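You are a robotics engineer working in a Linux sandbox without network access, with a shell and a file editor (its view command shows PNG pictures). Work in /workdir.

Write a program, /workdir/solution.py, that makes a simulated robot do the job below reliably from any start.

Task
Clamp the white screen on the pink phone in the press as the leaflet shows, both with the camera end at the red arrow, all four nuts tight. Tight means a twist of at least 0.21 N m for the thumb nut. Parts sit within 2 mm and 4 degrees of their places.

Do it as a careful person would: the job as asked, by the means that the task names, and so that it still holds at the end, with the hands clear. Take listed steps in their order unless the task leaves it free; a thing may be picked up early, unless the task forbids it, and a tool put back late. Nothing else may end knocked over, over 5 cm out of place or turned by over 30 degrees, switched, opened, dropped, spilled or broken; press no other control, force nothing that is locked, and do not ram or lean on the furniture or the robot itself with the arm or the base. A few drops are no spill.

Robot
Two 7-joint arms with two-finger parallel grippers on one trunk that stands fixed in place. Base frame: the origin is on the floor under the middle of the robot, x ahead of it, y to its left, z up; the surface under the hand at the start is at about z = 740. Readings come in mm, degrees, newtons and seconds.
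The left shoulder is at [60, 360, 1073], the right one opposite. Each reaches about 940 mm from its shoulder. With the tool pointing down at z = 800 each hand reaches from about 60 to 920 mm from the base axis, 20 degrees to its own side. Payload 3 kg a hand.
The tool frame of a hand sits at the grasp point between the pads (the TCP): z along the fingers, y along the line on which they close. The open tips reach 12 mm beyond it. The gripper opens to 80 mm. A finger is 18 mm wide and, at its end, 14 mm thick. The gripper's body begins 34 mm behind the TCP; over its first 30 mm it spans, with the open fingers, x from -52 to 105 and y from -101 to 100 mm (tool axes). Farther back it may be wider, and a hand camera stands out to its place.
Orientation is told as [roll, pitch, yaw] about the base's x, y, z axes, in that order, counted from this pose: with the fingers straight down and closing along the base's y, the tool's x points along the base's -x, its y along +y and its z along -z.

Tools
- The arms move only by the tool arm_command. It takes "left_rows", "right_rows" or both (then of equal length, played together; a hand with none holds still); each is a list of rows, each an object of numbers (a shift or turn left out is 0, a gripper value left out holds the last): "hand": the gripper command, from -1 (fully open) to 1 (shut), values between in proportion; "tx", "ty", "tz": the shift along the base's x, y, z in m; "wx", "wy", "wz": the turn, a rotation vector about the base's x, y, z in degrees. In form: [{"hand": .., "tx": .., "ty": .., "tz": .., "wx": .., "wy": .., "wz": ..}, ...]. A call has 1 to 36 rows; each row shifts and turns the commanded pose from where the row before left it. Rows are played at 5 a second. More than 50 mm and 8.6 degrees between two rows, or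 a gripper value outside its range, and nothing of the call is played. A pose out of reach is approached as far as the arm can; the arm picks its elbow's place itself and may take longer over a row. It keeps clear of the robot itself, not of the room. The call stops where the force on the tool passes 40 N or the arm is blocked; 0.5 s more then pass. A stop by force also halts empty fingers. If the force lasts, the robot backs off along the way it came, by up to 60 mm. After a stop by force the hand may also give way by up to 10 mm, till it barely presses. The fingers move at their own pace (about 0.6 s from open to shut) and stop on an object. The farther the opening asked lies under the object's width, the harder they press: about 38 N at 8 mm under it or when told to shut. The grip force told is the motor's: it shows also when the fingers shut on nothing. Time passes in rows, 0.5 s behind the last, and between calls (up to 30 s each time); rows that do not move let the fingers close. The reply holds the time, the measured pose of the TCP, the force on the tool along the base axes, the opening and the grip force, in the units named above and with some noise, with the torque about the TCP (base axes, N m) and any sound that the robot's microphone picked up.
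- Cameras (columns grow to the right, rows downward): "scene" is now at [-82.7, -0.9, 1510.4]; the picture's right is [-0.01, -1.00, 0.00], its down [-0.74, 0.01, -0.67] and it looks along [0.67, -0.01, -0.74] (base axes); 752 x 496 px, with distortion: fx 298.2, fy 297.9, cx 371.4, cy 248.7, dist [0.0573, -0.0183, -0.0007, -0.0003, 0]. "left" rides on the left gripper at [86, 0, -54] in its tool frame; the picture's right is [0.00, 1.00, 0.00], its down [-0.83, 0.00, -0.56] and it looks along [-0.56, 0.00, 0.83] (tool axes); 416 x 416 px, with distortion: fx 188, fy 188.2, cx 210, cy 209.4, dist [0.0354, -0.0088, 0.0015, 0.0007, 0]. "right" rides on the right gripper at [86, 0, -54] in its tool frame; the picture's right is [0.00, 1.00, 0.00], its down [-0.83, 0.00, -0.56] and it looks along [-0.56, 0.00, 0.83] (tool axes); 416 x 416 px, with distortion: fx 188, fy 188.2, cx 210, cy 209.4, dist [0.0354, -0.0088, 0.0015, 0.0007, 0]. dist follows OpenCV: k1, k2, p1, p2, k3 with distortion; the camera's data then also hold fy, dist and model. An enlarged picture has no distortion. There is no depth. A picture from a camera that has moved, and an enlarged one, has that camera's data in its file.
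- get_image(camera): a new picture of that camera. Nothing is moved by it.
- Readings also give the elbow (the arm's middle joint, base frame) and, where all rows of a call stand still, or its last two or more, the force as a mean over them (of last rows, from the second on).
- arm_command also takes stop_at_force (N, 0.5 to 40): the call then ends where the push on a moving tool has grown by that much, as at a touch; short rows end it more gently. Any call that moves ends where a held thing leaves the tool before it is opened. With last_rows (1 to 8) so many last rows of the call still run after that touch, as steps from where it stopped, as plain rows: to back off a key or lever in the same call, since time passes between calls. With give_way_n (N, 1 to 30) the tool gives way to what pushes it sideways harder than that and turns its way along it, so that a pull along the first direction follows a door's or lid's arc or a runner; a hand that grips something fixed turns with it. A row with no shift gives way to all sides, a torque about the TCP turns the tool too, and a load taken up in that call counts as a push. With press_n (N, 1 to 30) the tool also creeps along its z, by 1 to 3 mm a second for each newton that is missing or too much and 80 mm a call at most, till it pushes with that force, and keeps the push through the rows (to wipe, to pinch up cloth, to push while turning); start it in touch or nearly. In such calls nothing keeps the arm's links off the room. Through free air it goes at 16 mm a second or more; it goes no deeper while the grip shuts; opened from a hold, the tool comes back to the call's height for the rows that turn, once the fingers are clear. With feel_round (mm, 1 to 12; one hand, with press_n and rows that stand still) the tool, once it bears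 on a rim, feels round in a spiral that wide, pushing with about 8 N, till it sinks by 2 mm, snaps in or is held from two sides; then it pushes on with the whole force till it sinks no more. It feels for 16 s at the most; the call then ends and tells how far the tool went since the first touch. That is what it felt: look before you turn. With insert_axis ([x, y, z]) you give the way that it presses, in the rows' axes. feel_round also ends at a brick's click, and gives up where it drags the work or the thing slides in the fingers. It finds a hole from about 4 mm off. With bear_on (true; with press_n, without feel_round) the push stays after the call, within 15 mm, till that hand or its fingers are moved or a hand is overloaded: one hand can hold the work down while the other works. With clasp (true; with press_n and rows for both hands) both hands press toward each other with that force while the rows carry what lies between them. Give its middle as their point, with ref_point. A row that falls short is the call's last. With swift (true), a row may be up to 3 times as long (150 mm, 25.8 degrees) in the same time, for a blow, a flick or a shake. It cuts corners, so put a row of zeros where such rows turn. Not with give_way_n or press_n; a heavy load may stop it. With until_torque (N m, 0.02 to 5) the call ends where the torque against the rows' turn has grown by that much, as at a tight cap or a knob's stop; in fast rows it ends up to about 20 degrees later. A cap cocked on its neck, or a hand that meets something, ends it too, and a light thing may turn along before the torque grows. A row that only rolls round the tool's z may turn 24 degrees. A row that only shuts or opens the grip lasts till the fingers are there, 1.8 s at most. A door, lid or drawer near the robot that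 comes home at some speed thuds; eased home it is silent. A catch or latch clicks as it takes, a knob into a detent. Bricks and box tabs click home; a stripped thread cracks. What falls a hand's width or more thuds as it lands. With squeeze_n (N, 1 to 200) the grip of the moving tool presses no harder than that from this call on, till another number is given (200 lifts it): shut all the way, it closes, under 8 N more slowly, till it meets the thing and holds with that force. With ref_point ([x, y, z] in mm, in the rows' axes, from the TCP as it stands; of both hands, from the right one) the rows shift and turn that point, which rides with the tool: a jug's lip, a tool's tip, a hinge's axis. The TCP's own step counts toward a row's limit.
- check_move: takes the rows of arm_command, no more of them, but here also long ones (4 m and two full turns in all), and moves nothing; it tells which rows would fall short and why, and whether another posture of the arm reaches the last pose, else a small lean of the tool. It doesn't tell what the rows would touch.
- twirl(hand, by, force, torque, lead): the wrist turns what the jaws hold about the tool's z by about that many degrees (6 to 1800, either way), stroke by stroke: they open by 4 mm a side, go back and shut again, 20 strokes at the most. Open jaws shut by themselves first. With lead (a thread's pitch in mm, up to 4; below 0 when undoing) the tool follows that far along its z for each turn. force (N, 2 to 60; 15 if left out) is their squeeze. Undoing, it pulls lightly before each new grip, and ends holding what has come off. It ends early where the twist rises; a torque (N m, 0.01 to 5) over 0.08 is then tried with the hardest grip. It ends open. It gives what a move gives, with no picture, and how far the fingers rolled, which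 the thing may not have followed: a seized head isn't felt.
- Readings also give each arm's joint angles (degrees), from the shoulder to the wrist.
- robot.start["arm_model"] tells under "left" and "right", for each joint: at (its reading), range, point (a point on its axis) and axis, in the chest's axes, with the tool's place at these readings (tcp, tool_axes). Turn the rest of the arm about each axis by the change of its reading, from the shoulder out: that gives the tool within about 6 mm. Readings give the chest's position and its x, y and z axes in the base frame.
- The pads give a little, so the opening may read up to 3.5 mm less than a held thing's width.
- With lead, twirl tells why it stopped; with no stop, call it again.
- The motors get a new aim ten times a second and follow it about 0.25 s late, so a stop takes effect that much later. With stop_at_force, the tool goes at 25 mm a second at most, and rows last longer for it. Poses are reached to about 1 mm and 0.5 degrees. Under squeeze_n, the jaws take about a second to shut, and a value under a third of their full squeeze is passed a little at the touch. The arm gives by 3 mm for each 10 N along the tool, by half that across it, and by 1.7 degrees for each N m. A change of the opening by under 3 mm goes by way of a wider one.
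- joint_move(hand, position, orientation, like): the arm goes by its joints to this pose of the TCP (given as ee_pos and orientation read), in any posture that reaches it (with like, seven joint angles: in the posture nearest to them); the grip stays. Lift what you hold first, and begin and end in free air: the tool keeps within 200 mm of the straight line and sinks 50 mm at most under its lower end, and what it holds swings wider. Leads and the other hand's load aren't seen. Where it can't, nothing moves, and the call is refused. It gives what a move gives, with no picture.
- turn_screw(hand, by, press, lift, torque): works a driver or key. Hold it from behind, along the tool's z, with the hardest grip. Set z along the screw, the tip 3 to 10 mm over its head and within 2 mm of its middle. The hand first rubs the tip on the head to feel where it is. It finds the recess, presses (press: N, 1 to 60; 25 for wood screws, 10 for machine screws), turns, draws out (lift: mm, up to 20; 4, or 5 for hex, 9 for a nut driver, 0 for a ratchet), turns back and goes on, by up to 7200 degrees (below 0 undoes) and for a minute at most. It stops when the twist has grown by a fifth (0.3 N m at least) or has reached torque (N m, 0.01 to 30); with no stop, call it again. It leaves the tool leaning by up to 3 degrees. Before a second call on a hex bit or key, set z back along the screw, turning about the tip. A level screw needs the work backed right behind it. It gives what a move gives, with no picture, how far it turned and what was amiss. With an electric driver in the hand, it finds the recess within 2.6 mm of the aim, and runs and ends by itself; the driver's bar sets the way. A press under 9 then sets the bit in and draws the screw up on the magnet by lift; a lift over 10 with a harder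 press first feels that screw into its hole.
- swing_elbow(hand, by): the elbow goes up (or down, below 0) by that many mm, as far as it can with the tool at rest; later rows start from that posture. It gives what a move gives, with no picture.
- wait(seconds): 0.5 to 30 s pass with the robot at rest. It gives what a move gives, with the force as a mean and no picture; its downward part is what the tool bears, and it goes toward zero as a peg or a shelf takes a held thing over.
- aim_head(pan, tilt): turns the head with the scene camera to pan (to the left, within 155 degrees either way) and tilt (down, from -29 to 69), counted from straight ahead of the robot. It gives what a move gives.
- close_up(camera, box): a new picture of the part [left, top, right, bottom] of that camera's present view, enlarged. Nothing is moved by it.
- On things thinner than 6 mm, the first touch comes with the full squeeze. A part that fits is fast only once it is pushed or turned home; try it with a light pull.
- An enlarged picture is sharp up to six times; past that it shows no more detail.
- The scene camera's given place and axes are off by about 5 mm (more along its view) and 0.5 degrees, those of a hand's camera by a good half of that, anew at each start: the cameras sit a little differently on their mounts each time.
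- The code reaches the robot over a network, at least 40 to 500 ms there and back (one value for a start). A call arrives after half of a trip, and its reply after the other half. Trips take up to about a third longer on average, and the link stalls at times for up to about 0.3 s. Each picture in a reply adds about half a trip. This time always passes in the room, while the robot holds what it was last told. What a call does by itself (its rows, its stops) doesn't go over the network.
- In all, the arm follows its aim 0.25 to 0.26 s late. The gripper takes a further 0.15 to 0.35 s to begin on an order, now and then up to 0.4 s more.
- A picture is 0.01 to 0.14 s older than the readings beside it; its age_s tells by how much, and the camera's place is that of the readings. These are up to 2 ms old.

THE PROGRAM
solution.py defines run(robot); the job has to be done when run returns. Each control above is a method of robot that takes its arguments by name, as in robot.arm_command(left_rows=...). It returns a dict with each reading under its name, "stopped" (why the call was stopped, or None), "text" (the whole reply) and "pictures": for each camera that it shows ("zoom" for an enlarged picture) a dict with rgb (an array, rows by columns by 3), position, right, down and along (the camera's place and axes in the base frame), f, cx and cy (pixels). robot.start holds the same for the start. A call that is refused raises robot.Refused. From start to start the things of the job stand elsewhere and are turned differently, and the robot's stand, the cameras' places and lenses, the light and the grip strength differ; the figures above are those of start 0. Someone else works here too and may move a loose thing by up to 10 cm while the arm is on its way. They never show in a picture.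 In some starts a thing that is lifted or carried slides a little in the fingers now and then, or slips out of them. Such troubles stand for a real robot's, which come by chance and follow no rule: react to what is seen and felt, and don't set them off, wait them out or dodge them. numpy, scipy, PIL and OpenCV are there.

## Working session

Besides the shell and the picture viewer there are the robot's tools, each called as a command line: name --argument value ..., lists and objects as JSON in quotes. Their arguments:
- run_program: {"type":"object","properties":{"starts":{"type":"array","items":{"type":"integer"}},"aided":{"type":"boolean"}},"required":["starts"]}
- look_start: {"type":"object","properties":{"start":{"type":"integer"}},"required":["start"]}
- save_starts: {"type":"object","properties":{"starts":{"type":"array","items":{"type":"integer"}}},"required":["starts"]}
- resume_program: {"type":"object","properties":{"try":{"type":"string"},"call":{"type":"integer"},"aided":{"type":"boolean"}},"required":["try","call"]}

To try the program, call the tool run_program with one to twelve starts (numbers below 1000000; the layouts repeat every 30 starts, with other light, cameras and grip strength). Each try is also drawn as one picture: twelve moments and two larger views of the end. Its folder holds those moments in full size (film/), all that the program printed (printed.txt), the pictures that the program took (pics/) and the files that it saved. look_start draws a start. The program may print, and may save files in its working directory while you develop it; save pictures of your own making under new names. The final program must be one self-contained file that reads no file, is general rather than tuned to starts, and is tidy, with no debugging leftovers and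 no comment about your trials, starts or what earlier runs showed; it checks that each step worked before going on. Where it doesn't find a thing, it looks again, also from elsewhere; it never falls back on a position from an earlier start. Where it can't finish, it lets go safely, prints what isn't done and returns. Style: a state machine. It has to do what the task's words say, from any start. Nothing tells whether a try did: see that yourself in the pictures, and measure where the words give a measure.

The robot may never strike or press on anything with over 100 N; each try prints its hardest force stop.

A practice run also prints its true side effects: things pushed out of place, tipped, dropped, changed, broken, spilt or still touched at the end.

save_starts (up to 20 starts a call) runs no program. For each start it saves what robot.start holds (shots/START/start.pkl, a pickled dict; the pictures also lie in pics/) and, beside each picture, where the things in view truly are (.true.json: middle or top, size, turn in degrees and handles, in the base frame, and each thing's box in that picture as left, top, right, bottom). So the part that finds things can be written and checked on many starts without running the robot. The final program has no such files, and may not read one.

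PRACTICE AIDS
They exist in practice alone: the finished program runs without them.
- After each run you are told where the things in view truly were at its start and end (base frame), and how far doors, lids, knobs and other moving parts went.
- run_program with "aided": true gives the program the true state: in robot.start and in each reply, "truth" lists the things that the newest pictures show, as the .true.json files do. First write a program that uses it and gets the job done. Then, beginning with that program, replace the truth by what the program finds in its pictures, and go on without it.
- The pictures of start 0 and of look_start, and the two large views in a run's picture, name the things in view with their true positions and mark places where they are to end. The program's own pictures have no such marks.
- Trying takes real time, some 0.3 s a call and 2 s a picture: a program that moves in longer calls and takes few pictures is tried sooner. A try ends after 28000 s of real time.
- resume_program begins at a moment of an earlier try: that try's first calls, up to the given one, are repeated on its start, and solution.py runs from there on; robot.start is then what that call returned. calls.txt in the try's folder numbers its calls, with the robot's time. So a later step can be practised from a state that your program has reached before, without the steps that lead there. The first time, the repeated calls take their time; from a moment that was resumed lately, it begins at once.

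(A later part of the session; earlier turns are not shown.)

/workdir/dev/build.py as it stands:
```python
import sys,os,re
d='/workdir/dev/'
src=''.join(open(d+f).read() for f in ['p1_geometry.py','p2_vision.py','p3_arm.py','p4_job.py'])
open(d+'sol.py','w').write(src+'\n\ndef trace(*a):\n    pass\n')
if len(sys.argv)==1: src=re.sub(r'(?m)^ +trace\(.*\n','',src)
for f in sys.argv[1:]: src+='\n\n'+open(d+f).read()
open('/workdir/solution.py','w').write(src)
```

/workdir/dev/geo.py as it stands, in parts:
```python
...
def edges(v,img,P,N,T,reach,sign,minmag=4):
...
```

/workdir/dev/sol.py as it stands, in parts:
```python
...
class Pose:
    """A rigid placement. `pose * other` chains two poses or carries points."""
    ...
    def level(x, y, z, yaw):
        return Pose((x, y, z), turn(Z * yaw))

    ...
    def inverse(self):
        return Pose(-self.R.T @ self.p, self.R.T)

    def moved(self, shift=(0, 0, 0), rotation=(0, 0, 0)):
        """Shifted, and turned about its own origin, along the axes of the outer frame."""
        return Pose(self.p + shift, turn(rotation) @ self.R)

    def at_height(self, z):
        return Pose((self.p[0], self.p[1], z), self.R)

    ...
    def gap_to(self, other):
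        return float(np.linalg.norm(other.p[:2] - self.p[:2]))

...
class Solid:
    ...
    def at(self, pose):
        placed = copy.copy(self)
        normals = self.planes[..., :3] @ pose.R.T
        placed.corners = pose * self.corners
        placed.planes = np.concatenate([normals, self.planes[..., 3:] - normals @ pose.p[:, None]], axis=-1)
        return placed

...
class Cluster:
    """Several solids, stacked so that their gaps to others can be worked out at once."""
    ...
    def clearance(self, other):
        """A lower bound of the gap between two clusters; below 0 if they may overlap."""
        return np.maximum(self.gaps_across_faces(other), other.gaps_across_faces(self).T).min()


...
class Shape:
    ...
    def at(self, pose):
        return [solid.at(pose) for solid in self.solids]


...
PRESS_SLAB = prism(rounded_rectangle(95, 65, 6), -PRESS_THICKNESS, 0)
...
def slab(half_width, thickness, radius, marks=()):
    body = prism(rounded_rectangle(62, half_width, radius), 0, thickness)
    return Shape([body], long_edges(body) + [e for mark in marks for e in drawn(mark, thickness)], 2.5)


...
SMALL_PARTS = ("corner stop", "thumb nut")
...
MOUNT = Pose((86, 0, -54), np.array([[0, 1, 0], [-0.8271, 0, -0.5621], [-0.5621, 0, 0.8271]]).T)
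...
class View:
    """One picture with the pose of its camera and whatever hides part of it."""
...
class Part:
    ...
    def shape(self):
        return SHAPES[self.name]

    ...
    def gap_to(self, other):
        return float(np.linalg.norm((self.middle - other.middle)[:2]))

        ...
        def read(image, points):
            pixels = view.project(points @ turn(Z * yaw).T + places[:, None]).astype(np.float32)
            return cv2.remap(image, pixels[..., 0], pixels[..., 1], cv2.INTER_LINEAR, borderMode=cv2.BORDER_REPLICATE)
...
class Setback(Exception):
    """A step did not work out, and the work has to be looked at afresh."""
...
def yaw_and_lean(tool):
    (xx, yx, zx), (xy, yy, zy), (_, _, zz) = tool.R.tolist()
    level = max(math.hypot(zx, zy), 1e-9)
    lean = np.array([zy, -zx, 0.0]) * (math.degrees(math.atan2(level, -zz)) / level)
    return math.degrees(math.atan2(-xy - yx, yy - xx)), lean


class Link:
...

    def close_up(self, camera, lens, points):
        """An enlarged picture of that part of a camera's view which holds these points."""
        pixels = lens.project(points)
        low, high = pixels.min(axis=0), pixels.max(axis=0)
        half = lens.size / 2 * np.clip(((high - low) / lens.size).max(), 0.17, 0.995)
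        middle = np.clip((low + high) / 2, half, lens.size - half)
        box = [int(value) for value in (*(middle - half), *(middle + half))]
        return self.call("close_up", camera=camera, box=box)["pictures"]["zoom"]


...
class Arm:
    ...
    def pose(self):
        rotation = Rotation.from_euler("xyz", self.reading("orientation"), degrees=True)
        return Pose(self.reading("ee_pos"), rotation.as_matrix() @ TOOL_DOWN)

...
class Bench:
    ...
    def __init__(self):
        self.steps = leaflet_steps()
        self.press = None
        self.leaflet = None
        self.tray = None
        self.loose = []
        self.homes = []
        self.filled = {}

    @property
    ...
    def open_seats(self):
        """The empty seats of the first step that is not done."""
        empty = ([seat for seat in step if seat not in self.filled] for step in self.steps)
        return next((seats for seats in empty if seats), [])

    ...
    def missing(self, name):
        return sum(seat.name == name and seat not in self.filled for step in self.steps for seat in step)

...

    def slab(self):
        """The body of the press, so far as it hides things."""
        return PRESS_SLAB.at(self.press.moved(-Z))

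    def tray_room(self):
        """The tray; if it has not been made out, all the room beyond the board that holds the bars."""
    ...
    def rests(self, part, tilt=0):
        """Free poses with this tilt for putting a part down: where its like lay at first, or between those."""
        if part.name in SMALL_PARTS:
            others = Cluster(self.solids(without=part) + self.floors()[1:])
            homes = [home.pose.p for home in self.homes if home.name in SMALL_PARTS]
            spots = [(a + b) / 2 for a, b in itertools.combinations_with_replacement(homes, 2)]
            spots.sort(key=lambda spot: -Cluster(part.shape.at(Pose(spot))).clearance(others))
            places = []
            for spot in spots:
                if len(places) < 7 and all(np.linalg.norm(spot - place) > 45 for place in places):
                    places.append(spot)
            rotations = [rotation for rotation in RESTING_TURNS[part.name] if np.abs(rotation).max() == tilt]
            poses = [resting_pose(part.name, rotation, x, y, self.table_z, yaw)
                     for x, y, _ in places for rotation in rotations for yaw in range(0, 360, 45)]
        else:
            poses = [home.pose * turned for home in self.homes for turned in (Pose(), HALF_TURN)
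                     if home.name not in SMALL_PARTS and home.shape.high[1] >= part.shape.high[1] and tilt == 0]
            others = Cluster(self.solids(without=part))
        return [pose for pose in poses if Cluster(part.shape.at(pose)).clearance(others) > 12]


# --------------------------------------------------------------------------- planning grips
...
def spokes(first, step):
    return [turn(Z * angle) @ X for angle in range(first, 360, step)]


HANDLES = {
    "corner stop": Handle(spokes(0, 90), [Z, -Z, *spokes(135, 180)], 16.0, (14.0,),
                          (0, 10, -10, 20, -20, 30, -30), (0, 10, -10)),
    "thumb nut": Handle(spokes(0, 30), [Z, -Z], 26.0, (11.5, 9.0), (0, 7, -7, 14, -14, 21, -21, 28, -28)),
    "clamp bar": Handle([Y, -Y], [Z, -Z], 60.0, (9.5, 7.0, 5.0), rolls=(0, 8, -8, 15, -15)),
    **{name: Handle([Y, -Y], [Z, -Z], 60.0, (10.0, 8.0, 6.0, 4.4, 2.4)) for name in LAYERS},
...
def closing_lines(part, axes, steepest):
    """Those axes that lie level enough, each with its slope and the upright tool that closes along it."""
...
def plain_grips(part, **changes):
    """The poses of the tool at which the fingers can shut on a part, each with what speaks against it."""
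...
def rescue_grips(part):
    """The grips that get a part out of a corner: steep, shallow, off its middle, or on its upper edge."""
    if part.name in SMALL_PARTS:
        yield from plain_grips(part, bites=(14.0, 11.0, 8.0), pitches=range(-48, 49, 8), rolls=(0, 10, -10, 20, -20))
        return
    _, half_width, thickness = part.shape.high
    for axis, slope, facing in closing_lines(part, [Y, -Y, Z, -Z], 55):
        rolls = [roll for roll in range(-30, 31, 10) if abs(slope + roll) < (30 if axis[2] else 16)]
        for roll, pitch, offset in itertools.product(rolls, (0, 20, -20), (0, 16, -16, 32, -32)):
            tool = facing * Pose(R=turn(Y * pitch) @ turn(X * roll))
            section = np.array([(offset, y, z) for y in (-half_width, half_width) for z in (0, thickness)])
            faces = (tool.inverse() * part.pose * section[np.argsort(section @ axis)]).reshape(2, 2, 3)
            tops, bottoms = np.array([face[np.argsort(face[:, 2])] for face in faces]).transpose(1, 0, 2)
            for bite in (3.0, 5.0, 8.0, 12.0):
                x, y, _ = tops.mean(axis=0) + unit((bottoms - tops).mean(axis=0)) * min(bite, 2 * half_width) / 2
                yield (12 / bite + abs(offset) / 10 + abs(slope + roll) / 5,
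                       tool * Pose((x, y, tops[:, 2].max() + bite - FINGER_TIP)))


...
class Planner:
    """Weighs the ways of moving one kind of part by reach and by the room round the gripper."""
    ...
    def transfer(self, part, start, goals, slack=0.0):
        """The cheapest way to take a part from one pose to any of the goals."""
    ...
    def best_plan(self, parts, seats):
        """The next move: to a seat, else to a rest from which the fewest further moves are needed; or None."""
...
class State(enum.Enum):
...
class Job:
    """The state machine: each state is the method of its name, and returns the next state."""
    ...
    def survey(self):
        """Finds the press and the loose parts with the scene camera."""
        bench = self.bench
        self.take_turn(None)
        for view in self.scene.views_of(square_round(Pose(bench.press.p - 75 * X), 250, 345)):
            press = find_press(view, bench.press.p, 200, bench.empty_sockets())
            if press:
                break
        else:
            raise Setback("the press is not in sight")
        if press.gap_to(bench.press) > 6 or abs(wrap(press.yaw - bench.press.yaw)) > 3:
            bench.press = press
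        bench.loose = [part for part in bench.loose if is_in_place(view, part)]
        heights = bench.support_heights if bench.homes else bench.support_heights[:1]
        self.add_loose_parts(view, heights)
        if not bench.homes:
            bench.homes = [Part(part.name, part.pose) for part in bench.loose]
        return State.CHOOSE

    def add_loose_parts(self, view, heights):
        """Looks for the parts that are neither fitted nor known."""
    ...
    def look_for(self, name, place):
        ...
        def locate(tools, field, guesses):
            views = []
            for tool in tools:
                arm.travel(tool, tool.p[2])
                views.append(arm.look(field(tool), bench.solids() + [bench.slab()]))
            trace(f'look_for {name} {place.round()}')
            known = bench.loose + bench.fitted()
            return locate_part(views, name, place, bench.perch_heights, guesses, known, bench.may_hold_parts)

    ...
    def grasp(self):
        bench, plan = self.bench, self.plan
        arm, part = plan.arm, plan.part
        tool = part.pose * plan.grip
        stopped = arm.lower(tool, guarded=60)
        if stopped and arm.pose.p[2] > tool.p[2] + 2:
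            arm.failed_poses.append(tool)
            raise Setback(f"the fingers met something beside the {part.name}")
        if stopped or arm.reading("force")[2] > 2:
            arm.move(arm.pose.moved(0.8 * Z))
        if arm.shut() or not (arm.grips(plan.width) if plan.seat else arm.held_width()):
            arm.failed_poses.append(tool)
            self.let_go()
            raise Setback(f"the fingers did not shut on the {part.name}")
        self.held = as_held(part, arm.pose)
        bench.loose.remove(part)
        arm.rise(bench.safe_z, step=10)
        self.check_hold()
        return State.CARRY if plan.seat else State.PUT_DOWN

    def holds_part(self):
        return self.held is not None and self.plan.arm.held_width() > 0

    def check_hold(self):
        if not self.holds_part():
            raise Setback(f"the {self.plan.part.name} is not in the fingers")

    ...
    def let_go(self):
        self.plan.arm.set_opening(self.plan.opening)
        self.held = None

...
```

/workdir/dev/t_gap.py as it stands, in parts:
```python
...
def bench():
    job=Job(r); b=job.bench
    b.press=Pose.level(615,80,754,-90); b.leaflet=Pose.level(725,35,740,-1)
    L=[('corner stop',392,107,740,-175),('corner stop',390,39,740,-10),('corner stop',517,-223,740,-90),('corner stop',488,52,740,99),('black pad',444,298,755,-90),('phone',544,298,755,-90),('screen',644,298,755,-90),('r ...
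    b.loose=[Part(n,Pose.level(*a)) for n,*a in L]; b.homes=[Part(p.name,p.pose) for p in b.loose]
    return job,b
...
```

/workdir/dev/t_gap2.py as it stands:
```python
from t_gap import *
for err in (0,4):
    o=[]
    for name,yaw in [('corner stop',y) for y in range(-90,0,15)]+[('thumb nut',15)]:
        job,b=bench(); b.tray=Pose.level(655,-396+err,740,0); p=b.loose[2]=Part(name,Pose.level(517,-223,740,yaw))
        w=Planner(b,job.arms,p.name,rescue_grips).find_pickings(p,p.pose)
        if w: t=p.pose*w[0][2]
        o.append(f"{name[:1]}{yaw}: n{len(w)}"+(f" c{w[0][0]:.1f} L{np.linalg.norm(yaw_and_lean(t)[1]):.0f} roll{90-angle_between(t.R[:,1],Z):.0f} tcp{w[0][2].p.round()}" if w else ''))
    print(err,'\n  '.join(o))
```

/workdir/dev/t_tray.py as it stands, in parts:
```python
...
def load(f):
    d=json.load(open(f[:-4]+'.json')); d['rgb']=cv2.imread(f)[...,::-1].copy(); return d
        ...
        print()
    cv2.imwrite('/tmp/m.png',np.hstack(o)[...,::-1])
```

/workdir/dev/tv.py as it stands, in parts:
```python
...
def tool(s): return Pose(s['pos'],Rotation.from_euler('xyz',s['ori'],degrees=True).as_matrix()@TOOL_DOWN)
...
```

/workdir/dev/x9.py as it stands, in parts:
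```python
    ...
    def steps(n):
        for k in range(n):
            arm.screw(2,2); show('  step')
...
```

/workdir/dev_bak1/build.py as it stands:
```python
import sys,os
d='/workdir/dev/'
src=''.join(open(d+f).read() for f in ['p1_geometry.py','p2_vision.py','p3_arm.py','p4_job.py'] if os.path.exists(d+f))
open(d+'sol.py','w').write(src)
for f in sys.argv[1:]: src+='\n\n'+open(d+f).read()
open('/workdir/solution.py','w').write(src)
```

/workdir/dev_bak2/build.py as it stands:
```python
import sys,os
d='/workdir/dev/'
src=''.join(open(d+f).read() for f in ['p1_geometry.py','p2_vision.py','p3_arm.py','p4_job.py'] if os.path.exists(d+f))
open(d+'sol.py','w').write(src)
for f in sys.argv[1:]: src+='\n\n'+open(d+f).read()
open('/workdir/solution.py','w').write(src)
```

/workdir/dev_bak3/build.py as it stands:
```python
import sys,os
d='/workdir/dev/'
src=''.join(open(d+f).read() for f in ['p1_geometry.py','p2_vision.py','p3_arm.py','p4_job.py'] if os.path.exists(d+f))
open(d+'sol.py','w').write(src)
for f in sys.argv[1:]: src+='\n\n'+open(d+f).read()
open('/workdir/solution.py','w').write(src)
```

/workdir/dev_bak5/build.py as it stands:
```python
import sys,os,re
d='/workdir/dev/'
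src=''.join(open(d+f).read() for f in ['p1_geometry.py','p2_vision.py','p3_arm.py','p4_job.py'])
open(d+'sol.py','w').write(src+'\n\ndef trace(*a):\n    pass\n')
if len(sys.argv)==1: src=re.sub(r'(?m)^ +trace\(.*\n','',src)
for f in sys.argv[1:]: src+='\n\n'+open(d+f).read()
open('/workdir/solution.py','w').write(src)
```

```bash
cd /workdir/dev; python3 - <<'E'
def sub(f,a,b,n=1):
    s=open(f).read(); assert s.count(a)==n,(f,a,s.count(a)); open(f,'w').write(s.replace(a,b))
sub('p4_job.py','[Z, -Z, *spokes(135, 180)]','[Z, -Z, *spokes(45, 90)]')
sub('p4_job.py','''    """The grips that get a part out of a corner: steep, shallow, off its middle, or on its upper edge."""
    if part.name in SMALL_PARTS:
        yield from plain_grips(part, bites=(14.0, 11.0, 8.0), pitches=range(-48, 49, 8), rolls=(0, 10, -10, 20, -20))
        return
''','''    """The grips that get a part out of a corner: steep, shallow, off its middle, or on its edges."""
    axes = HANDLES[part.name].axes + HANDLES[part.name].spare_axes
    if part.name in SMALL_PARTS:
        yield from plain_grips(part, axes=axes, bites=(14.0, 11.0, 8.0), pitches=range(-44, 45, 4), rolls=(0, 10, -10))
        return
''')
sub('p4_job.py','closing_lines(part, [Y, -Y, Z, -Z], 55)','closing_lines(part, axes, 55)')
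sub('p4_job.py','''    def slab(self):
        """The body of the press, so far as it hides things."""
        return PRESS_SLAB.at(self.press.moved(-Z))
''','''    def bulks(self):
        """The body of the press and the tray, so far as they hide things."""
        return [PRESS_SLAB.at(self.press.moved(-Z))] + (self.tray_room() if self.tray else [])
''')
sub('p4_job.py','[bench.slab()]','bench.bulks()',3)
E
cat > x16.py <<'E'
# start 53 (layout 23): a stop is stood diagonally, and a nut put, in the gap beside the tray; only they are then fetched
_run=run
def run(robot):
    if not any('stop' in t['name'] and abs(t['centre'][1]+223)<3 and abs(t['centre'][0]-517)<3 for t in robot.start.get('truth',[])): return _run(robot)
    job=Job(robot); b=job.bench
    todo=[('corner stop',Pose.level(600,-223,0,45)),('thumb nut',Pose.level(450,-223,0,15))]
    choose=Job.choose
    def c(self):
        if todo and not any(p.name=='corner stop' and p.pose.gap_to(Pose((517,-223,0)))<20 for p in b.loose):
            name,goal=todo.pop(0); goal=goal.at_height(b.table_z); P=Planner(b,self.arms,name,rescue_grips)
            goals=[goal*Pose.level(0,0,0,a) for a in (0,90,180,270)]
            self.plan=min((P.transfer(p,p.pose,goals) for p in b.loose if p.name==name),key=lambda p:p.cost)
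            print('# STAGE',name,self.plan.cost)
            if self.plan.cost<math.inf: return State.APPROACH
        if todo:
            p=[p for p in b.loose if p.pose.gap_to(Pose((517,-223,0)))<20]
            if p:
                self.plan=Planner(b,self.arms,'corner stop').best_plan(p,b.open_seats()); self.insertions=0; print('# GAP',self.plan.cost,self.plan.rest); return State.APPROACH
        if not b.missing('corner stop'):
            p=[p for p in b.loose if p.name=='thumb nut' and p.pose.p[1]<-200]
            if not p: return State.FINISH
            self.plan=Planner(b,self.arms,'thumb nut').best_plan(p,b.steps[-1]); self.insertions=0
            print('# NUT',self.plan and (self.plan.cost,self.plan.rest))
            return State.APPROACH if self.plan else State.FINISH
        return choose(self)
    Job.choose=c
    Job.run_nut_down=lambda self: State.FINISH
    try: job.run()
    finally: print('setbacks',len(job.setbacks)); print('.'*10+'\n'+(' '*99+'\n')*25)
E
sed -i 's/^def dump(): .*/def dump(): pass/' dbg.py; python3 build.py dbg.py x16.py; python3 t_gap2.py; awk 'length>120' sol.py; timeout 500 python3 t_plan.py '[0,5]'
```

```text
0 c-90: n123 c1.6 L16 roll0 tcp[ 1.  0. 30.]
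  c-75: n28 c5.7 L30 roll9 tcp[ 1. -0. 30.]
  c-60: n35 c6.4 L30 roll-9 tcp[ 1. -0. 30.]
  c-45: n123 c1.6 L16 roll0 tcp[ 0. -0. 30.]
  c-30: n30 c6.4 L30 roll9 tcp[ 0. -1. 30.]
  c-15: n27 c5.7 L30 roll-9 tcp[ 0. -1. 30.]
  t15: n2 c10.4 L32 roll0 tcp[ 1.  2. 17.]
4 c-90: n114 c1.9 L16 roll0 tcp[ 1.  0. 30.]
  c-75: n12 c8.4 L30 roll9 tcp[-0.  0. 32.]
  c-60: n10 c9.1 L30 roll-9 tcp[-0.  0. 32.]
  c-45: n114 c1.9 L16 roll0 tcp[ 0. -0. 30.]
  c-30: n10 c9.1 L30 roll9 tcp[-0.  0. 32.]
  c-15: n12 c8.4 L30 roll-9 tcp[-0.  0. 32.]
  t15: n0
0 4 stop r0.7|stop r0.0|stop l0.7|stop l0.6|pad l4.0|phon l3.5|scre l3.8|pad l5.2|plat r5.2 L10|bar r3.9 L10|bar r6.2 L13|nut r0.5|nut r0.4|nut r1.5|nut r3.1
5 4 stop l0.7|stop l1.1|stop r3.5 L10|stop r4.2 L10|pad r3.4|phon r2.9|scre r3.2|pad r3.1|plat r2.2|bar r2.5|bar r2.5|nut r0.3|nut r0.3|nut r0.3|nut r3.5
```

run_program --starts '[53,26]' --aided true

```text
start 53: the program ran to its end; ended at 443 s after 182 calls; force stops 0; side effects: none; picture: runs/036_start53/film.png
truly, at the start (base frame, mm): corner stop middle [392.0, 107.0, 755.0], turned -175.0 degrees; corner stop middle [390.0, 39.0, 755.0], turned -10.0 degrees; corner stop middle [517.0, -223.0, 755.0], turned -90.0 degrees; corner stop middle [488.0, 52.0, 755.0], turned 99.0 degrees; black rubber pad middle [444.0, 298.0, 757.0], turned -90.0 degrees; pink phone body middle [544.0, 298.0, 759.0], turned -90.0 degrees; white phone screen middle [644.0, 298.0, 756.0], turned -90.0 degrees; red rubber pad middle [440.0, -125.0, 757.0], turned -90.0 degrees; pressure plate middle [535.0, -125.0, 760.0], turned -90.0 degrees; clamp bar middle [610.0, -125.0, 760.0], turned -90.0 degrees; clamp bar middle [665.0, -125.0, 760.0], turned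 -90.0 degrees; thumb nut middle [509.0, 153.0, 747.0], turned -121.0 degrees; thumb nut middle [425.0, 187.0, 747.0], turned -160.0 degrees; thumb nut middle [446.0, 66.0, 747.0], turned 91.0 degrees; thumb nut middle [488.0, -8.0, 747.0], turned 177.0 degrees; phone parts board middle [544.0, 298.0, 747.0], turned -90.0 degrees
truly, at the end (base frame, mm): corner stop middle [584.0, 16.0, 764.0], turned -180.0 degrees; corner stop middle [583.0, 144.0, 764.0], turned 91.0 degrees; corner stop middle [646.0, 16.0, 764.0], turned -90.0 degrees; corner stop middle [645.0, 144.0, 764.0], turned 0.0 degrees; black rubber pad middle [444.0, 298.0, 757.0], turned -90.0 degrees; pink phone body middle [544.0, 298.0, 759.0], turned -90.0 degrees; white phone screen middle [644.0, 298.0, 756.0], turned -90.0 degrees; red rubber pad middle [440.0, -125.0, 757.0], turned -90.0 degrees; pressure plate middle [535.0, -125.0, 760.0], turned -90.0 degrees; clamp bar middle [610.0, -125.0, 760.0], turned -90.0 degrees; clamp bar middle [665.0, -125.0, 760.0], turned -90.0 degrees; thumb nut middle [509.0, 153.0, 747.0], turned -121.0 degrees; thumb nut middle [425.0, 187.0, 747.0], turned -160.0 degrees; thumb nut middle [446.0, 66.0, 747.0], turned 91.0 degrees; thumb nut middle [488.0, -8.0, 747.0], turned 177.0 degrees; orange staff t-shirt middle [637.0, -387.0, 765.0]

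start 26: the program ran to its end; ended at 1355 s after 611 calls; force stops 0; side effects: none; picture: runs/036_start26/film.png
truly, at the start (base frame, mm): corner stop middle [384.0, -37.0, 755.0], turned 83.0 degrees; corner stop middle [357.0, 214.0, 755.0], turned 123.0 degrees; corner stop middle [433.0, -111.0, 755.0], turned -179.0 degrees; corner stop middle [509.0, -87.0, 755.0], turned 94.0 degrees; black rubber pad middle [440.0, 185.0, 757.0], turned -90.0 degrees; pink phone body middle [540.0, 185.0, 759.0], turned -90.0 degrees; white phone screen middle [640.0, 185.0, 756.0], turned -90.0 degrees; red rubber pad middle [469.0, -243.0, 757.0], turned -93.0 degrees; pressure plate middle [564.0, -248.0, 760.0], turned -93.0 degrees; clamp bar middle [639.0, -252.0, 760.0], turned -93.0 degrees; clamp bar middle [694.0, -256.0, 760.0], turned -93.0 degrees; thumb nut middle [493.0, 74.0, 747.0], turned -80.0 degrees; thumb nut middle [417.0, 22.0, 747.0], turned -15.0 degrees; thumb nut middle [456.0, -25.0, 747.0], turned -87.0 degrees; thumb nut middle [374.0, -95.0, 747.0], turned 109.0 degrees; phone parts board middle [540.0, 185.0, 747.0], turned -90.0 degrees
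truly, at the end (base frame, mm): corner stop middle [646.0, 43.0, 764.0], turned 0.0 degrees; corner stop middle [583.0, 44.0, 764.0], turned 90.0 degrees; corner stop middle [645.0, -85.0, 764.0], turned -90.0 degrees; corner stop middle [583.0, -85.0, 764.0], turned 180.0 degrees; black rubber pad middle [613.0, -20.0, 756.0], turned -90.0 degrees; pink phone body middle [614.0, -22.0, 763.0], turned -90.0 degrees; white phone screen middle [615.0, -21.0, 768.0], turned -90.0 degrees; red rubber pad middle [615.0, -22.0, 772.0], turned -90.0 degrees; pressure plate middle [614.0, -20.0, 779.0], turned -90.0 degrees; clamp bar middle [614.0, 9.0, 790.0], turned 180.0 degrees; clamp bar middle [614.0, -52.0, 790.0], turned 180.0 degrees; thumb nut middle [662.0, 9.0, 802.0], turned 176.0 degrees; thumb nut middle [662.0, -51.0, 802.0], turned -140.0 degrees; thumb nut middle [566.0, 9.0, 802.0], turned -132.0 degrees; thumb nut middle [566.0, -51.0, 802.0], turned -4.0 degrees; orange staff t-shirt middle [637.0, -487.0, 765.0]
```

```bash
cd /workdir; grep -E '^(Setback|Not|The|setb|Trace|  File|[A-Za-z]*Error|# (STAGE|GAP|NUT|tray|found2|plan|high|low|held))' runs/036_start53/printed.txt | cut -c1-150; echo; grep -E '^(Setback|Not|The|setb|Trace|  File|[A-Za-z]*Error|# (tray|found2|plan.*rest \[))' runs/036_start26/printed.txt | cut -c1-150
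```

```text
# tray [ 654.5 -396.1  740.1] yaw 0.4 tilt 0.0 q0.82
# GAP 7.117190627369406 None
# high corner stop [ 517.2 -222.1  740.1] yaw -90.2 tilt 0.0 q1.00
# low corner stop [ 517.2 -222.1  740.1] yaw -90.2 tilt 0.0 q1.00
# held corner stop [ 0.9 -0.2 -0. ] yaw 0.4 tilt 0.5 q1.00
# STAGE corner stop 3.20689300568695
# high corner stop [389.8  39.4 740.1] yaw -10.4 tilt 0.0 q1.00
# low corner stop [389.7  39.3 740.1] yaw -10.0 tilt 0.0 q0.98
# held corner stop [-4.8  4.4 -8.8] yaw -0.6 tilt 0.5 q0.50
# STAGE thumb nut 12.102327141414852
# high thumb nut [445.7  66.1 740.1] yaw -13.0 tilt 0.0 q0.77
# plan right corner stop [391. 106. 740.] cost 0.0 wrist -43 lean [ 0. -0.  0.] seat [ 64. -31.  -5.] rest None
# high corner stop [392.2 107.2 740.1] yaw -175.6 tilt 0.0 q1.00
# low corner stop [392.2 106.9 740.1] yaw -175.8 tilt 0.0 q0.95
# held corner stop [0.1 0.3 0.6] yaw -1.4 tilt 0.6 q0.98
# plan left corner stop [488.  51. 740.] cost 0.92 wrist 44 lean [ 0. -0.  0.] seat [-64.  31.  -5.] rest None
# high corner stop [488.4  52.4 740.1] yaw 99.2 tilt 0.0 q1.00
# low corner stop [488.4  51.9 740.1] yaw 100.2 tilt 0.0 q0.88
# held corner stop [-0.5  0.9  0.8] yaw -0.8 tilt 1.0 q1.00
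# plan right corner stop [ 600. -223.  740.] cost 3.9 wrist -76 lean [-16.   0.   0.] seat None rest [389.0859359   37.34867558 740.10092615]
# high corner stop [ 597.9 -222.7  740.1] yaw -45.8 tilt 0.0 q1.00
# low corner stop [ 597.9 -222.8  740.1] yaw -45.5 tilt 0.0 q0.99
# held corner stop [-3.5  2.1 -5.2] yaw 0.4 tilt 0.7 q0.50
# plan left corner stop [389.  37. 740.] cost 1.88 wrist -181 lean [ 0. -0.  0.] seat [-64. -31.  -5.] rest None
# high corner stop [386.2  32.4 740.1] yaw -45.0 tilt 0.0 q1.00
# low corner stop [386.2  32.4 740.1] yaw -45.1 tilt 0.0 q0.52
Setback in APPROACH: the corner stop is not where it was
# found2 corner stop [387.4  85.2 740.1] yaw -43.3 tilt 0.0 q0.82
# plan left corner stop [387.  85. 740.] cost 1.28 wrist -183 lean [ 0. -0.  0.] seat [-64. -31.  -5.] rest None
# high corner stop [387.6  85.3 740.1] yaw -44.8 tilt 0.0 q0.99
# low corner stop [387.7  85.4 740.1] yaw -44.7 tilt 0.0 q0.99
# held corner stop [0.4 0.2 0.5] yaw 0.9 tilt 0.6 q0.69
Not done: 1 x black pad not fitted, 1 x phone not fitted, 1 x screen not fitted, 1 x red pad not fitted, 1 x pressure plate not fitted, 2 x clamp bar 
setbacks 1

# tray [ 645.9 -498.7  739.9] yaw -0.4 tilt 0.0 q0.59
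The screen is clamped; the nuts have stood twists of 0.49, 0.40, 0.34, 0.46 N m.
setbacks 0
```

```bash
cd /workdir/dev; python3 - <<'E'
from t_tray import *
R='/workdir/runs/034_start26/pics/'
o=[]
for n in (180,185,195,203,239,243,253,261,270,274,286,289):
    d=load(f'{R}{n}_zoom.png'); v=View(d); t=v.pose*MOUNT.inverse(); y,l=yaw_and_lean(t)
    print(n,t.p.round(),round(y),l.round())
    im=cv2.resize(d['rgb'],(300,300))[...,::-1].copy(); cv2.putText(im,str(n),(4,18),0,.6,(0,0,255),2); o.append(im)
cv2.imwrite('/tmp/m.png',np.vstack([np.hstack(o[i:i+4]) for i in (0,4,8)]))
L=[l.split() for l in open('/workdir/runs/034_start26/calls.txt')]
z=[i for i,l in enumerate(L) if l[3]=='close_up']
for k in (43,56,64): print(k,' '.join(f"{l[0]}:{l[1]}" for l in L[z[k]:z[k+1]+1]))
E
```

```text
180 [362.  63. 782.] -179 [  1. -50.   0.]
185 [363.  63. 862.] -179 [  0. -50.   0.]
195 [393. -36. 863.] 90 [ 0. -0.  0.]
203 [393. -35. 904.] 150 [-0. -0.  0.]
239 [364.  63. 790.] 179 [  1. -42.   0.]
243 [364.  63. 862.] 179 [ -1. -50.   0.]
253 [393. -36. 862.] 0 [0. 0. 0.]
261 [393. -36. 904.] 150 [-0. -0.  0.]
270 [377. -31. 784.] 156 [-21. -46.   0.]
274 [377. -32. 862.] 156 [-20. -46.   0.]
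286 [363.  62. 862.] 90 [0. 0. 0.]
289 [364.  62. 795.] 89 [ 0. -0.  0.]
43 150:416.7 151:422.6 152:424.8 153:427.8 154:429.7 155:432.2 156:435.3 157:436.9 158:439.3 159:439.7
56 203:583.9 204:587.7 205:590.0 206:592.7 207:594.4 208:596.9 209:600.1 210:601.7 211:608.3 212:608.7
64 231:692.8 232:698.0 233:700.2 234:703.5 235:704.8 236:706.7 237:708.5 238:711.0 239:714.3 240:716.0 241:718.1 242:718.6
```

View /tmp/m.png

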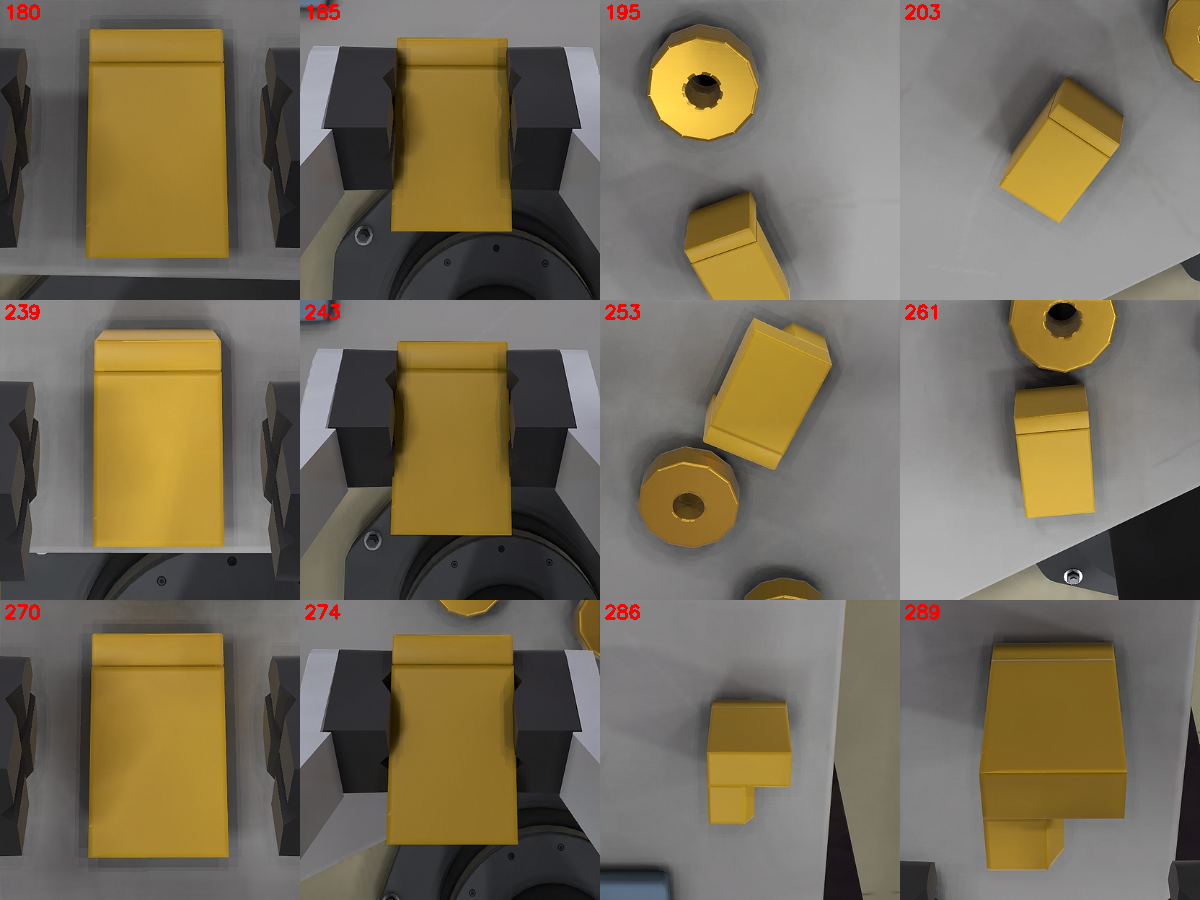

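```bash
cd /workdir; cat > solution.py <<'E'
def run(robot):
    s=robot.start
    print(s.get('stopped'))
    for h in ('left','right'): print(h,[s[f'{h}_{k}'] for k in ('ee_pos','orientation','force','ft_torque','width')])
    for c in ('left','right'):
        r=robot.get_image(camera=c)
    print([(t['name'],t['centre'],t.get('tilt')) for t in r.get('truth',[]) if t['centre'][0]<440 and t['centre'][1]<100])
E
```

```text
(no output)
```

resume_program --try "034_start26" --call 153 --aided true

```text
start 26: the program ran to its end; ended at 429 s after 2 calls; force stops 0; side effects: sp stop2 is still touched; picture: runs/037_start26/film.png
truly, at the start (base frame, mm): corner stop middle [384.0, -37.0, 755.0], turned 83.0 degrees; corner stop middle [357.0, 214.0, 755.0], turned 123.0 degrees; corner stop middle [433.0, -111.0, 755.0], turned -179.0 degrees; corner stop middle [509.0, -87.0, 755.0], turned 94.0 degrees; black rubber pad middle [440.0, 185.0, 757.0], turned -90.0 degrees; pink phone body middle [540.0, 185.0, 759.0], turned -90.0 degrees; white phone screen middle [640.0, 185.0, 756.0], turned -90.0 degrees; red rubber pad middle [469.0, -243.0, 757.0], turned -93.0 degrees; pressure plate middle [564.0, -248.0, 760.0], turned -93.0 degrees; clamp bar middle [639.0, -252.0, 760.0], turned -93.0 degrees; clamp bar middle [694.0, -256.0, 760.0], turned -93.0 degrees; thumb nut middle [493.0, 74.0, 747.0], turned -80.0 degrees; thumb nut middle [417.0, 22.0, 747.0], turned -15.0 degrees; thumb nut middle [456.0, -25.0, 747.0], turned -87.0 degrees; thumb nut middle [374.0, -95.0, 747.0], turned 109.0 degrees; phone parts board middle [540.0, 185.0, 747.0], turned -90.0 degrees
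truly, at the end (base frame, mm): corner stop middle [646.0, 44.0, 764.0], turned 0.0 degrees; corner stop middle [584.0, 44.0, 764.0], turned 90.0 degrees; corner stop middle [395.0, -29.0, 767.0], turned -90.0 degrees; black rubber pad middle [440.0, 185.0, 757.0], turned -90.0 degrees; pink phone body middle [540.0, 185.0, 759.0], turned -90.0 degrees; white phone screen middle [640.0, 185.0, 756.0], turned -90.0 degrees; clamp bar middle [639.0, -252.0, 760.0], turned -93.0 degrees; clamp bar middle [694.0, -256.0, 760.0], turned -93.0 degrees; thumb nut middle [493.0, 74.0, 747.0], turned -80.0 degrees; thumb nut middle [405.0, -53.0, 747.0], turned -25.0 degrees; thumb nut middle [456.0, -25.0, 747.0], turned -87.0 degrees; thumb nut middle [374.0, -95.0, 747.0], turned 109.0 degrees; press base middle [615.0, -20.0, 775.0], turned -90.0 degrees; press parts board middle [569.0, -248.0, 747.0], turned -93.0 degrees; phone parts board middle [540.0, 185.0, 747.0], turned -90.0 degrees; slim battery middle [570.0, 753.0, 758.0], turned -90.0 degrees
stopped in row 10 (right hand): the force on the tool changed by as much as was asked; the commanded pose now lies on the row's line, as far along as the tool got
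left [[450.1, 460.3, 1020.2], [0.0, -0.1, -0.1], [0.1, -0.4, 0.3], [-0.01, 0.02, 0.06], 30.3]
right [[394.5, -43.6, 770.3], [-0.6, -25.1, 90.5], [0.5, -0.3, 0.7], [-0.02, -0.03, -0.01], 19.5]
[('corner stop', [395.0, -29.0, 767.0], 15), ('thumb nut', [405.0, -53.0, 747.0], 0), ('thumb nut', [374.0, -95.0, 747.0], 0)]
```

```bash
cd /workdir/dev; python3 - <<'E'
def sub(f,a,b,n=1):
    s=open(f).read(); assert s.count(a)==n,(f,a,s.count(a)); open(f,'w').write(s.replace(a,b))
sub('p4_job.py','''        self.homes = []
''','''        self.homes = []
        self.blocked = []
''')
sub('p4_job.py','''        return [pose for pose in poses if Cluster(part.shape.at(pose)).clearance(others) > 12]
''','''        return [pose for pose in poses if Cluster(part.shape.at(pose)).clearance(others) > 12
                and all(pose.gap_to(place) > 50 for place in self.blocked)]
''')
sub('p4_job.py','''        self.check_hold()
        self.let_go()
        part.pose = rest
''','''        self.check_hold()
        if arm.pose.p[2] > tool.p[2] + 5 and len(bench.blocked) < 2:
            bench.blocked.append(rest)
            raise Setback(f"something is in the way where the {part.name} was to be put down")
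        self.let_go()
        part.pose = rest
''')
sub('p4_job.py','''        self.add_loose_parts(view, heights)
''','''        self.add_loose_parts(view, heights)
        bench.blocked.clear()
''')
E
cat > x17.py <<'E'
# a stop is to be put down on a nut that the program does not know of; then only the stops are fitted
def run(robot):
    job=Job(robot); b=job.bench
    todo=[1]
    choose=Job.choose
    def c(self):
        if todo:
            todo.pop(); nut=min((p for p in b.loose if p.name=='thumb nut'),key=lambda p:p.pose.p[0]); b.loose.remove(nut)
            P=Planner(b,self.arms,'corner stop'); goals=[Pose.level(*(nut.pose.p+(8,8,0)),a) for a in range(0,360,45)]
            self.plan=min((P.transfer(p,p.pose,goals) for p in b.loose if p.name=='corner stop'),key=lambda p:p.cost)
            print('# STAGE',self.plan.cost,nut.pose.p); return State.APPROACH
        if not b.missing('corner stop'): return State.FINISH
        return choose(self)
    Job.choose=c
    try: job.run()
    finally: print('setbacks',len(job.setbacks)); print('.'*10+'\n'+(' '*99+'\n')*25)
E
python3 build.py dbg.py x17.py; awk 'length>120' sol.py; grep -h -A8 '== put_down' ../runs/032*/printed.txt ../runs/036*/printed.txt ../runs/030*/printed.txt | grep -c "stop_at_force': 3"; grep -h -A8 '== put_down' ../runs/032*/printed.txt ../runs/036*/printed.txt ../runs/030*/printed.txt | grep "stop_at_force': 7" | grep -c 'as much'
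```

```text
16
0
```

run_program --starts '[21,27]' --aided true

```text
start 21: the program ran to its end; ended at 311 s after 147 calls; force stops 0; side effects: none; picture: runs/038_start21/film.png
truly, at the start (base frame, mm): corner stop middle [383.0, 109.0, 755.0], turned -49.0 degrees; corner stop middle [395.0, -76.0, 755.0], turned -52.0 degrees; corner stop middle [412.0, -17.0, 755.0], turned 8.0 degrees; corner stop middle [371.0, 57.0, 755.0], turned -114.0 degrees; black rubber pad middle [428.0, 231.0, 757.0], turned -86.0 degrees; pink phone body middle [528.0, 238.0, 759.0], turned -86.0 degrees; white phone screen middle [628.0, 244.0, 756.0], turned -86.0 degrees; red rubber pad middle [474.0, -201.0, 757.0], turned -90.0 degrees; pressure plate middle [569.0, -201.0, 760.0], turned -90.0 degrees; clamp bar middle [644.0, -201.0, 760.0], turned -90.0 degrees; clamp bar middle [699.0, -201.0, 760.0], turned -90.0 degrees; thumb nut middle [490.0, 119.0, 747.0], turned -88.0 degrees; thumb nut middle [445.0, 47.0, 747.0], turned -63.0 degrees; thumb nut middle [509.0, 72.0, 747.0], turned 8.0 degrees; thumb nut middle [488.0, -8.0, 747.0], turned 134.0 degrees; phone parts board middle [528.0, 238.0, 747.0], turned -86.0 degrees
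truly, at the end (base frame, mm): corner stop middle [646.0, -34.0, 764.0], turned -90.0 degrees; corner stop middle [646.0, 94.0, 764.0], turned 0.0 degrees; corner stop middle [584.0, 94.0, 764.0], turned 90.0 degrees; corner stop middle [584.0, -34.0, 764.0], turned 180.0 degrees; black rubber pad middle [428.0, 231.0, 757.0], turned -86.0 degrees; pink phone body middle [528.0, 238.0, 759.0], turned -86.0 degrees; white phone screen middle [628.0, 244.0, 756.0], turned -86.0 degrees; red rubber pad middle [474.0, -201.0, 757.0], turned -90.0 degrees; pressure plate middle [569.0, -201.0, 760.0], turned -90.0 degrees; clamp bar middle [644.0, -201.0, 760.0], turned -90.0 degrees; clamp bar middle [699.0, -201.0, 760.0], turned -90.0 degrees; thumb nut middle [490.0, 119.0, 747.0], turned -88.0 degrees; thumb nut middle [445.0, 47.0, 747.0], turned -63.0 degrees; thumb nut middle [509.0, 72.0, 747.0], turned 8.0 degrees; thumb nut middle [488.0, -8.0, 747.0], turned 134.0 degrees; orange staff t-shirt middle [637.0, -437.0, 765.0]

start 27: the program ran to its end; ended at 296 s after 140 calls; force stops 0; side effects: none; picture: runs/038_start27/film.png
truly, at the start (base frame, mm): corner stop middle [444.0, -9.0, 755.0], turned -147.0 degrees; corner stop middle [508.0, -17.0, 755.0], turned 129.0 degrees; corner stop middle [499.0, -147.0, 755.0], turned -135.0 degrees; corner stop middle [416.0, -265.0, 755.0], turned -53.0 degrees; black rubber pad middle [494.0, 137.0, 757.0], turned -95.0 degrees; pink phone body middle [593.0, 128.0, 759.0], turned -95.0 degrees; white phone screen middle [693.0, 120.0, 756.0], turned -95.0 degrees; red rubber pad middle [521.0, -282.0, 757.0], turned -90.0 degrees; pressure plate middle [616.0, -282.0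, 760.0], turned -90.0 degrees; clamp bar middle [691.0, -282.0, 760.0], turned -90.0 degrees; clamp bar middle [746.0, -282.0, 760.0], turned -90.0 degrees; thumb nut middle [479.0, -87.0, 747.0], turned -85.0 degrees; thumb nut middle [533.0, -95.0, 747.0], turned 132.0 degrees; thumb nut middle [425.0, -132.0, 747.0], turned -68.0 degrees; thumb nut middle [552.0, -145.0, 747.0], turned -88.0 degrees; phone parts board middle [593.0, 128.0, 747.0], turned -95.0 degrees
truly, at the end (base frame, mm): corner stop middle [634.0, -134.0, 764.0], turned 180.0 degrees; corner stop middle [634.0, -6.0, 764.0], turned 90.0 degrees; corner stop middle [696.0, -135.0, 764.0], turned -90.0 degrees; corner stop middle [696.0, -7.0, 764.0], turned 0.0 degrees; black rubber pad middle [494.0, 137.0, 757.0], turned -95.0 degrees; pink phone body middle [593.0, 128.0, 759.0], turned -95.0 degrees; white phone screen middle [693.0, 120.0, 756.0], turned -95.0 degrees; red rubber pad middle [521.0, -282.0, 757.0], turned -90.0 degrees; pressure plate middle [616.0, -282.0, 760.0], turned -90.0 degrees; clamp bar middle [691.0, -282.0, 760.0], turned -90.0 degrees; clamp bar middle [746.0, -282.0, 760.0], turned -90.0 degrees; thumb nut middle [479.0, -87.0, 747.0], turned -85.0 degrees; thumb nut middle [533.0, -95.0, 747.0], turned 132.0 degrees; thumb nut middle [425.0, -132.0, 747.0], turned -68.0 degrees; thumb nut middle [552.0, -145.0, 747.0], turned -88.0 degrees; orange staff t-shirt middle [687.0, -537.0, 765.0]
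```

```bash
cd /workdir; for s in 21 27; do grep -E '^(Setback|The|setb|Trace|  File|[A-Za-z]*Error|== (put|survey|recov)|# (STAGE|tray|found2))' runs/038_start$s/printed.txt | cut -c1-150; grep -A7 -m1 '== put_down' runs/038_start$s/printed.txt | tail -3 | cut -c1-200; done; cd dev; python3 build.py; cd ..; diff dev_bak5/solution_clean.py solution.py | grep -c '^[<>]'; awk 'length>120' solution.py; grep -c trace solution.py; python3 - <<'E'
import ast,re
s=open('/workdir/solution.py').read(); t=ast.parse(s)
names={n.name for n in ast.walk(t) if isinstance(n,(ast.FunctionDef,ast.ClassDef))}|{n.id for n in ast.walk(t) if isinstance(n,ast.Name) and isinstance(n.ctx,ast.Store)}
print([n for n in names if len(re.findall(r'\b'+n+r'\b',s,re.I))<2])
E
md5sum solution.py; cp -r dev dev_bak6; cp solution.py dev_bak6/solution_clean.py
```

```text
# tray [ 642.1 -450.6  739.4] yaw -1.1 tilt 0.0 q0.66
== survey [75s real, 20 cpu]
# STAGE 0.7000050453551686 [441.44687222  50.1222593  739.44144688]
== put_down [110s real, 32 cpu]
Setback in PUT_DOWN: something is in the way where the corner stop was to be put down
== recover [118s real, 32 cpu]
== put_down [118s real, 32 cpu]
== survey [140s real, 32 cpu]
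setbacks 1
   arm_c r {'stop_at_force': 7} 105.4 [450.1, 62.1, 783.2] [0.1, 3.7, 89.6] F [0.2, 0.1, 0.6] Tz 0.02 w 19.2 32.3 j7 -33.5 row 9 (right hand): the force on the tool changed by as much as was asked 
Setback in PUT_DOWN: something is in the way where the corner stop was to be put down
== recover [118s real, 32 cpu]
# tray [ 698.6 -544.2  739.7] yaw -0.3 tilt 0.0 q0.56
== survey [76s real, 21 cpu]
# STAGE 0.7008275766982383 [ 424.4831879  -130.99073631  739.69495067]
== put_down [112s real, 33 cpu]
Setback in PUT_DOWN: something is in the way where the corner stop was to be put down
== recover [121s real, 34 cpu]
== put_down [121s real, 34 cpu]
== survey [138s real, 34 cpu]
setbacks 1
   arm_c r {'stop_at_force': 7} 103.4 [432.4, -124.3, 783.9] [0.7, -0.8, 90.4] F [0.4, 0.6, 0.1] Tz -0.01 w 19.4 25.1 j7 -56.4 row 8 (right hand): the force on the tool changed by as much as was asked
Setback in PUT_DOWN: something is in the way where the corner stop was to be put down
== recover [121s real, 34 cpu]
122
0
['__mul__']
828e6ce17a28b629a8f449b0e2424c6a  solution.py
```

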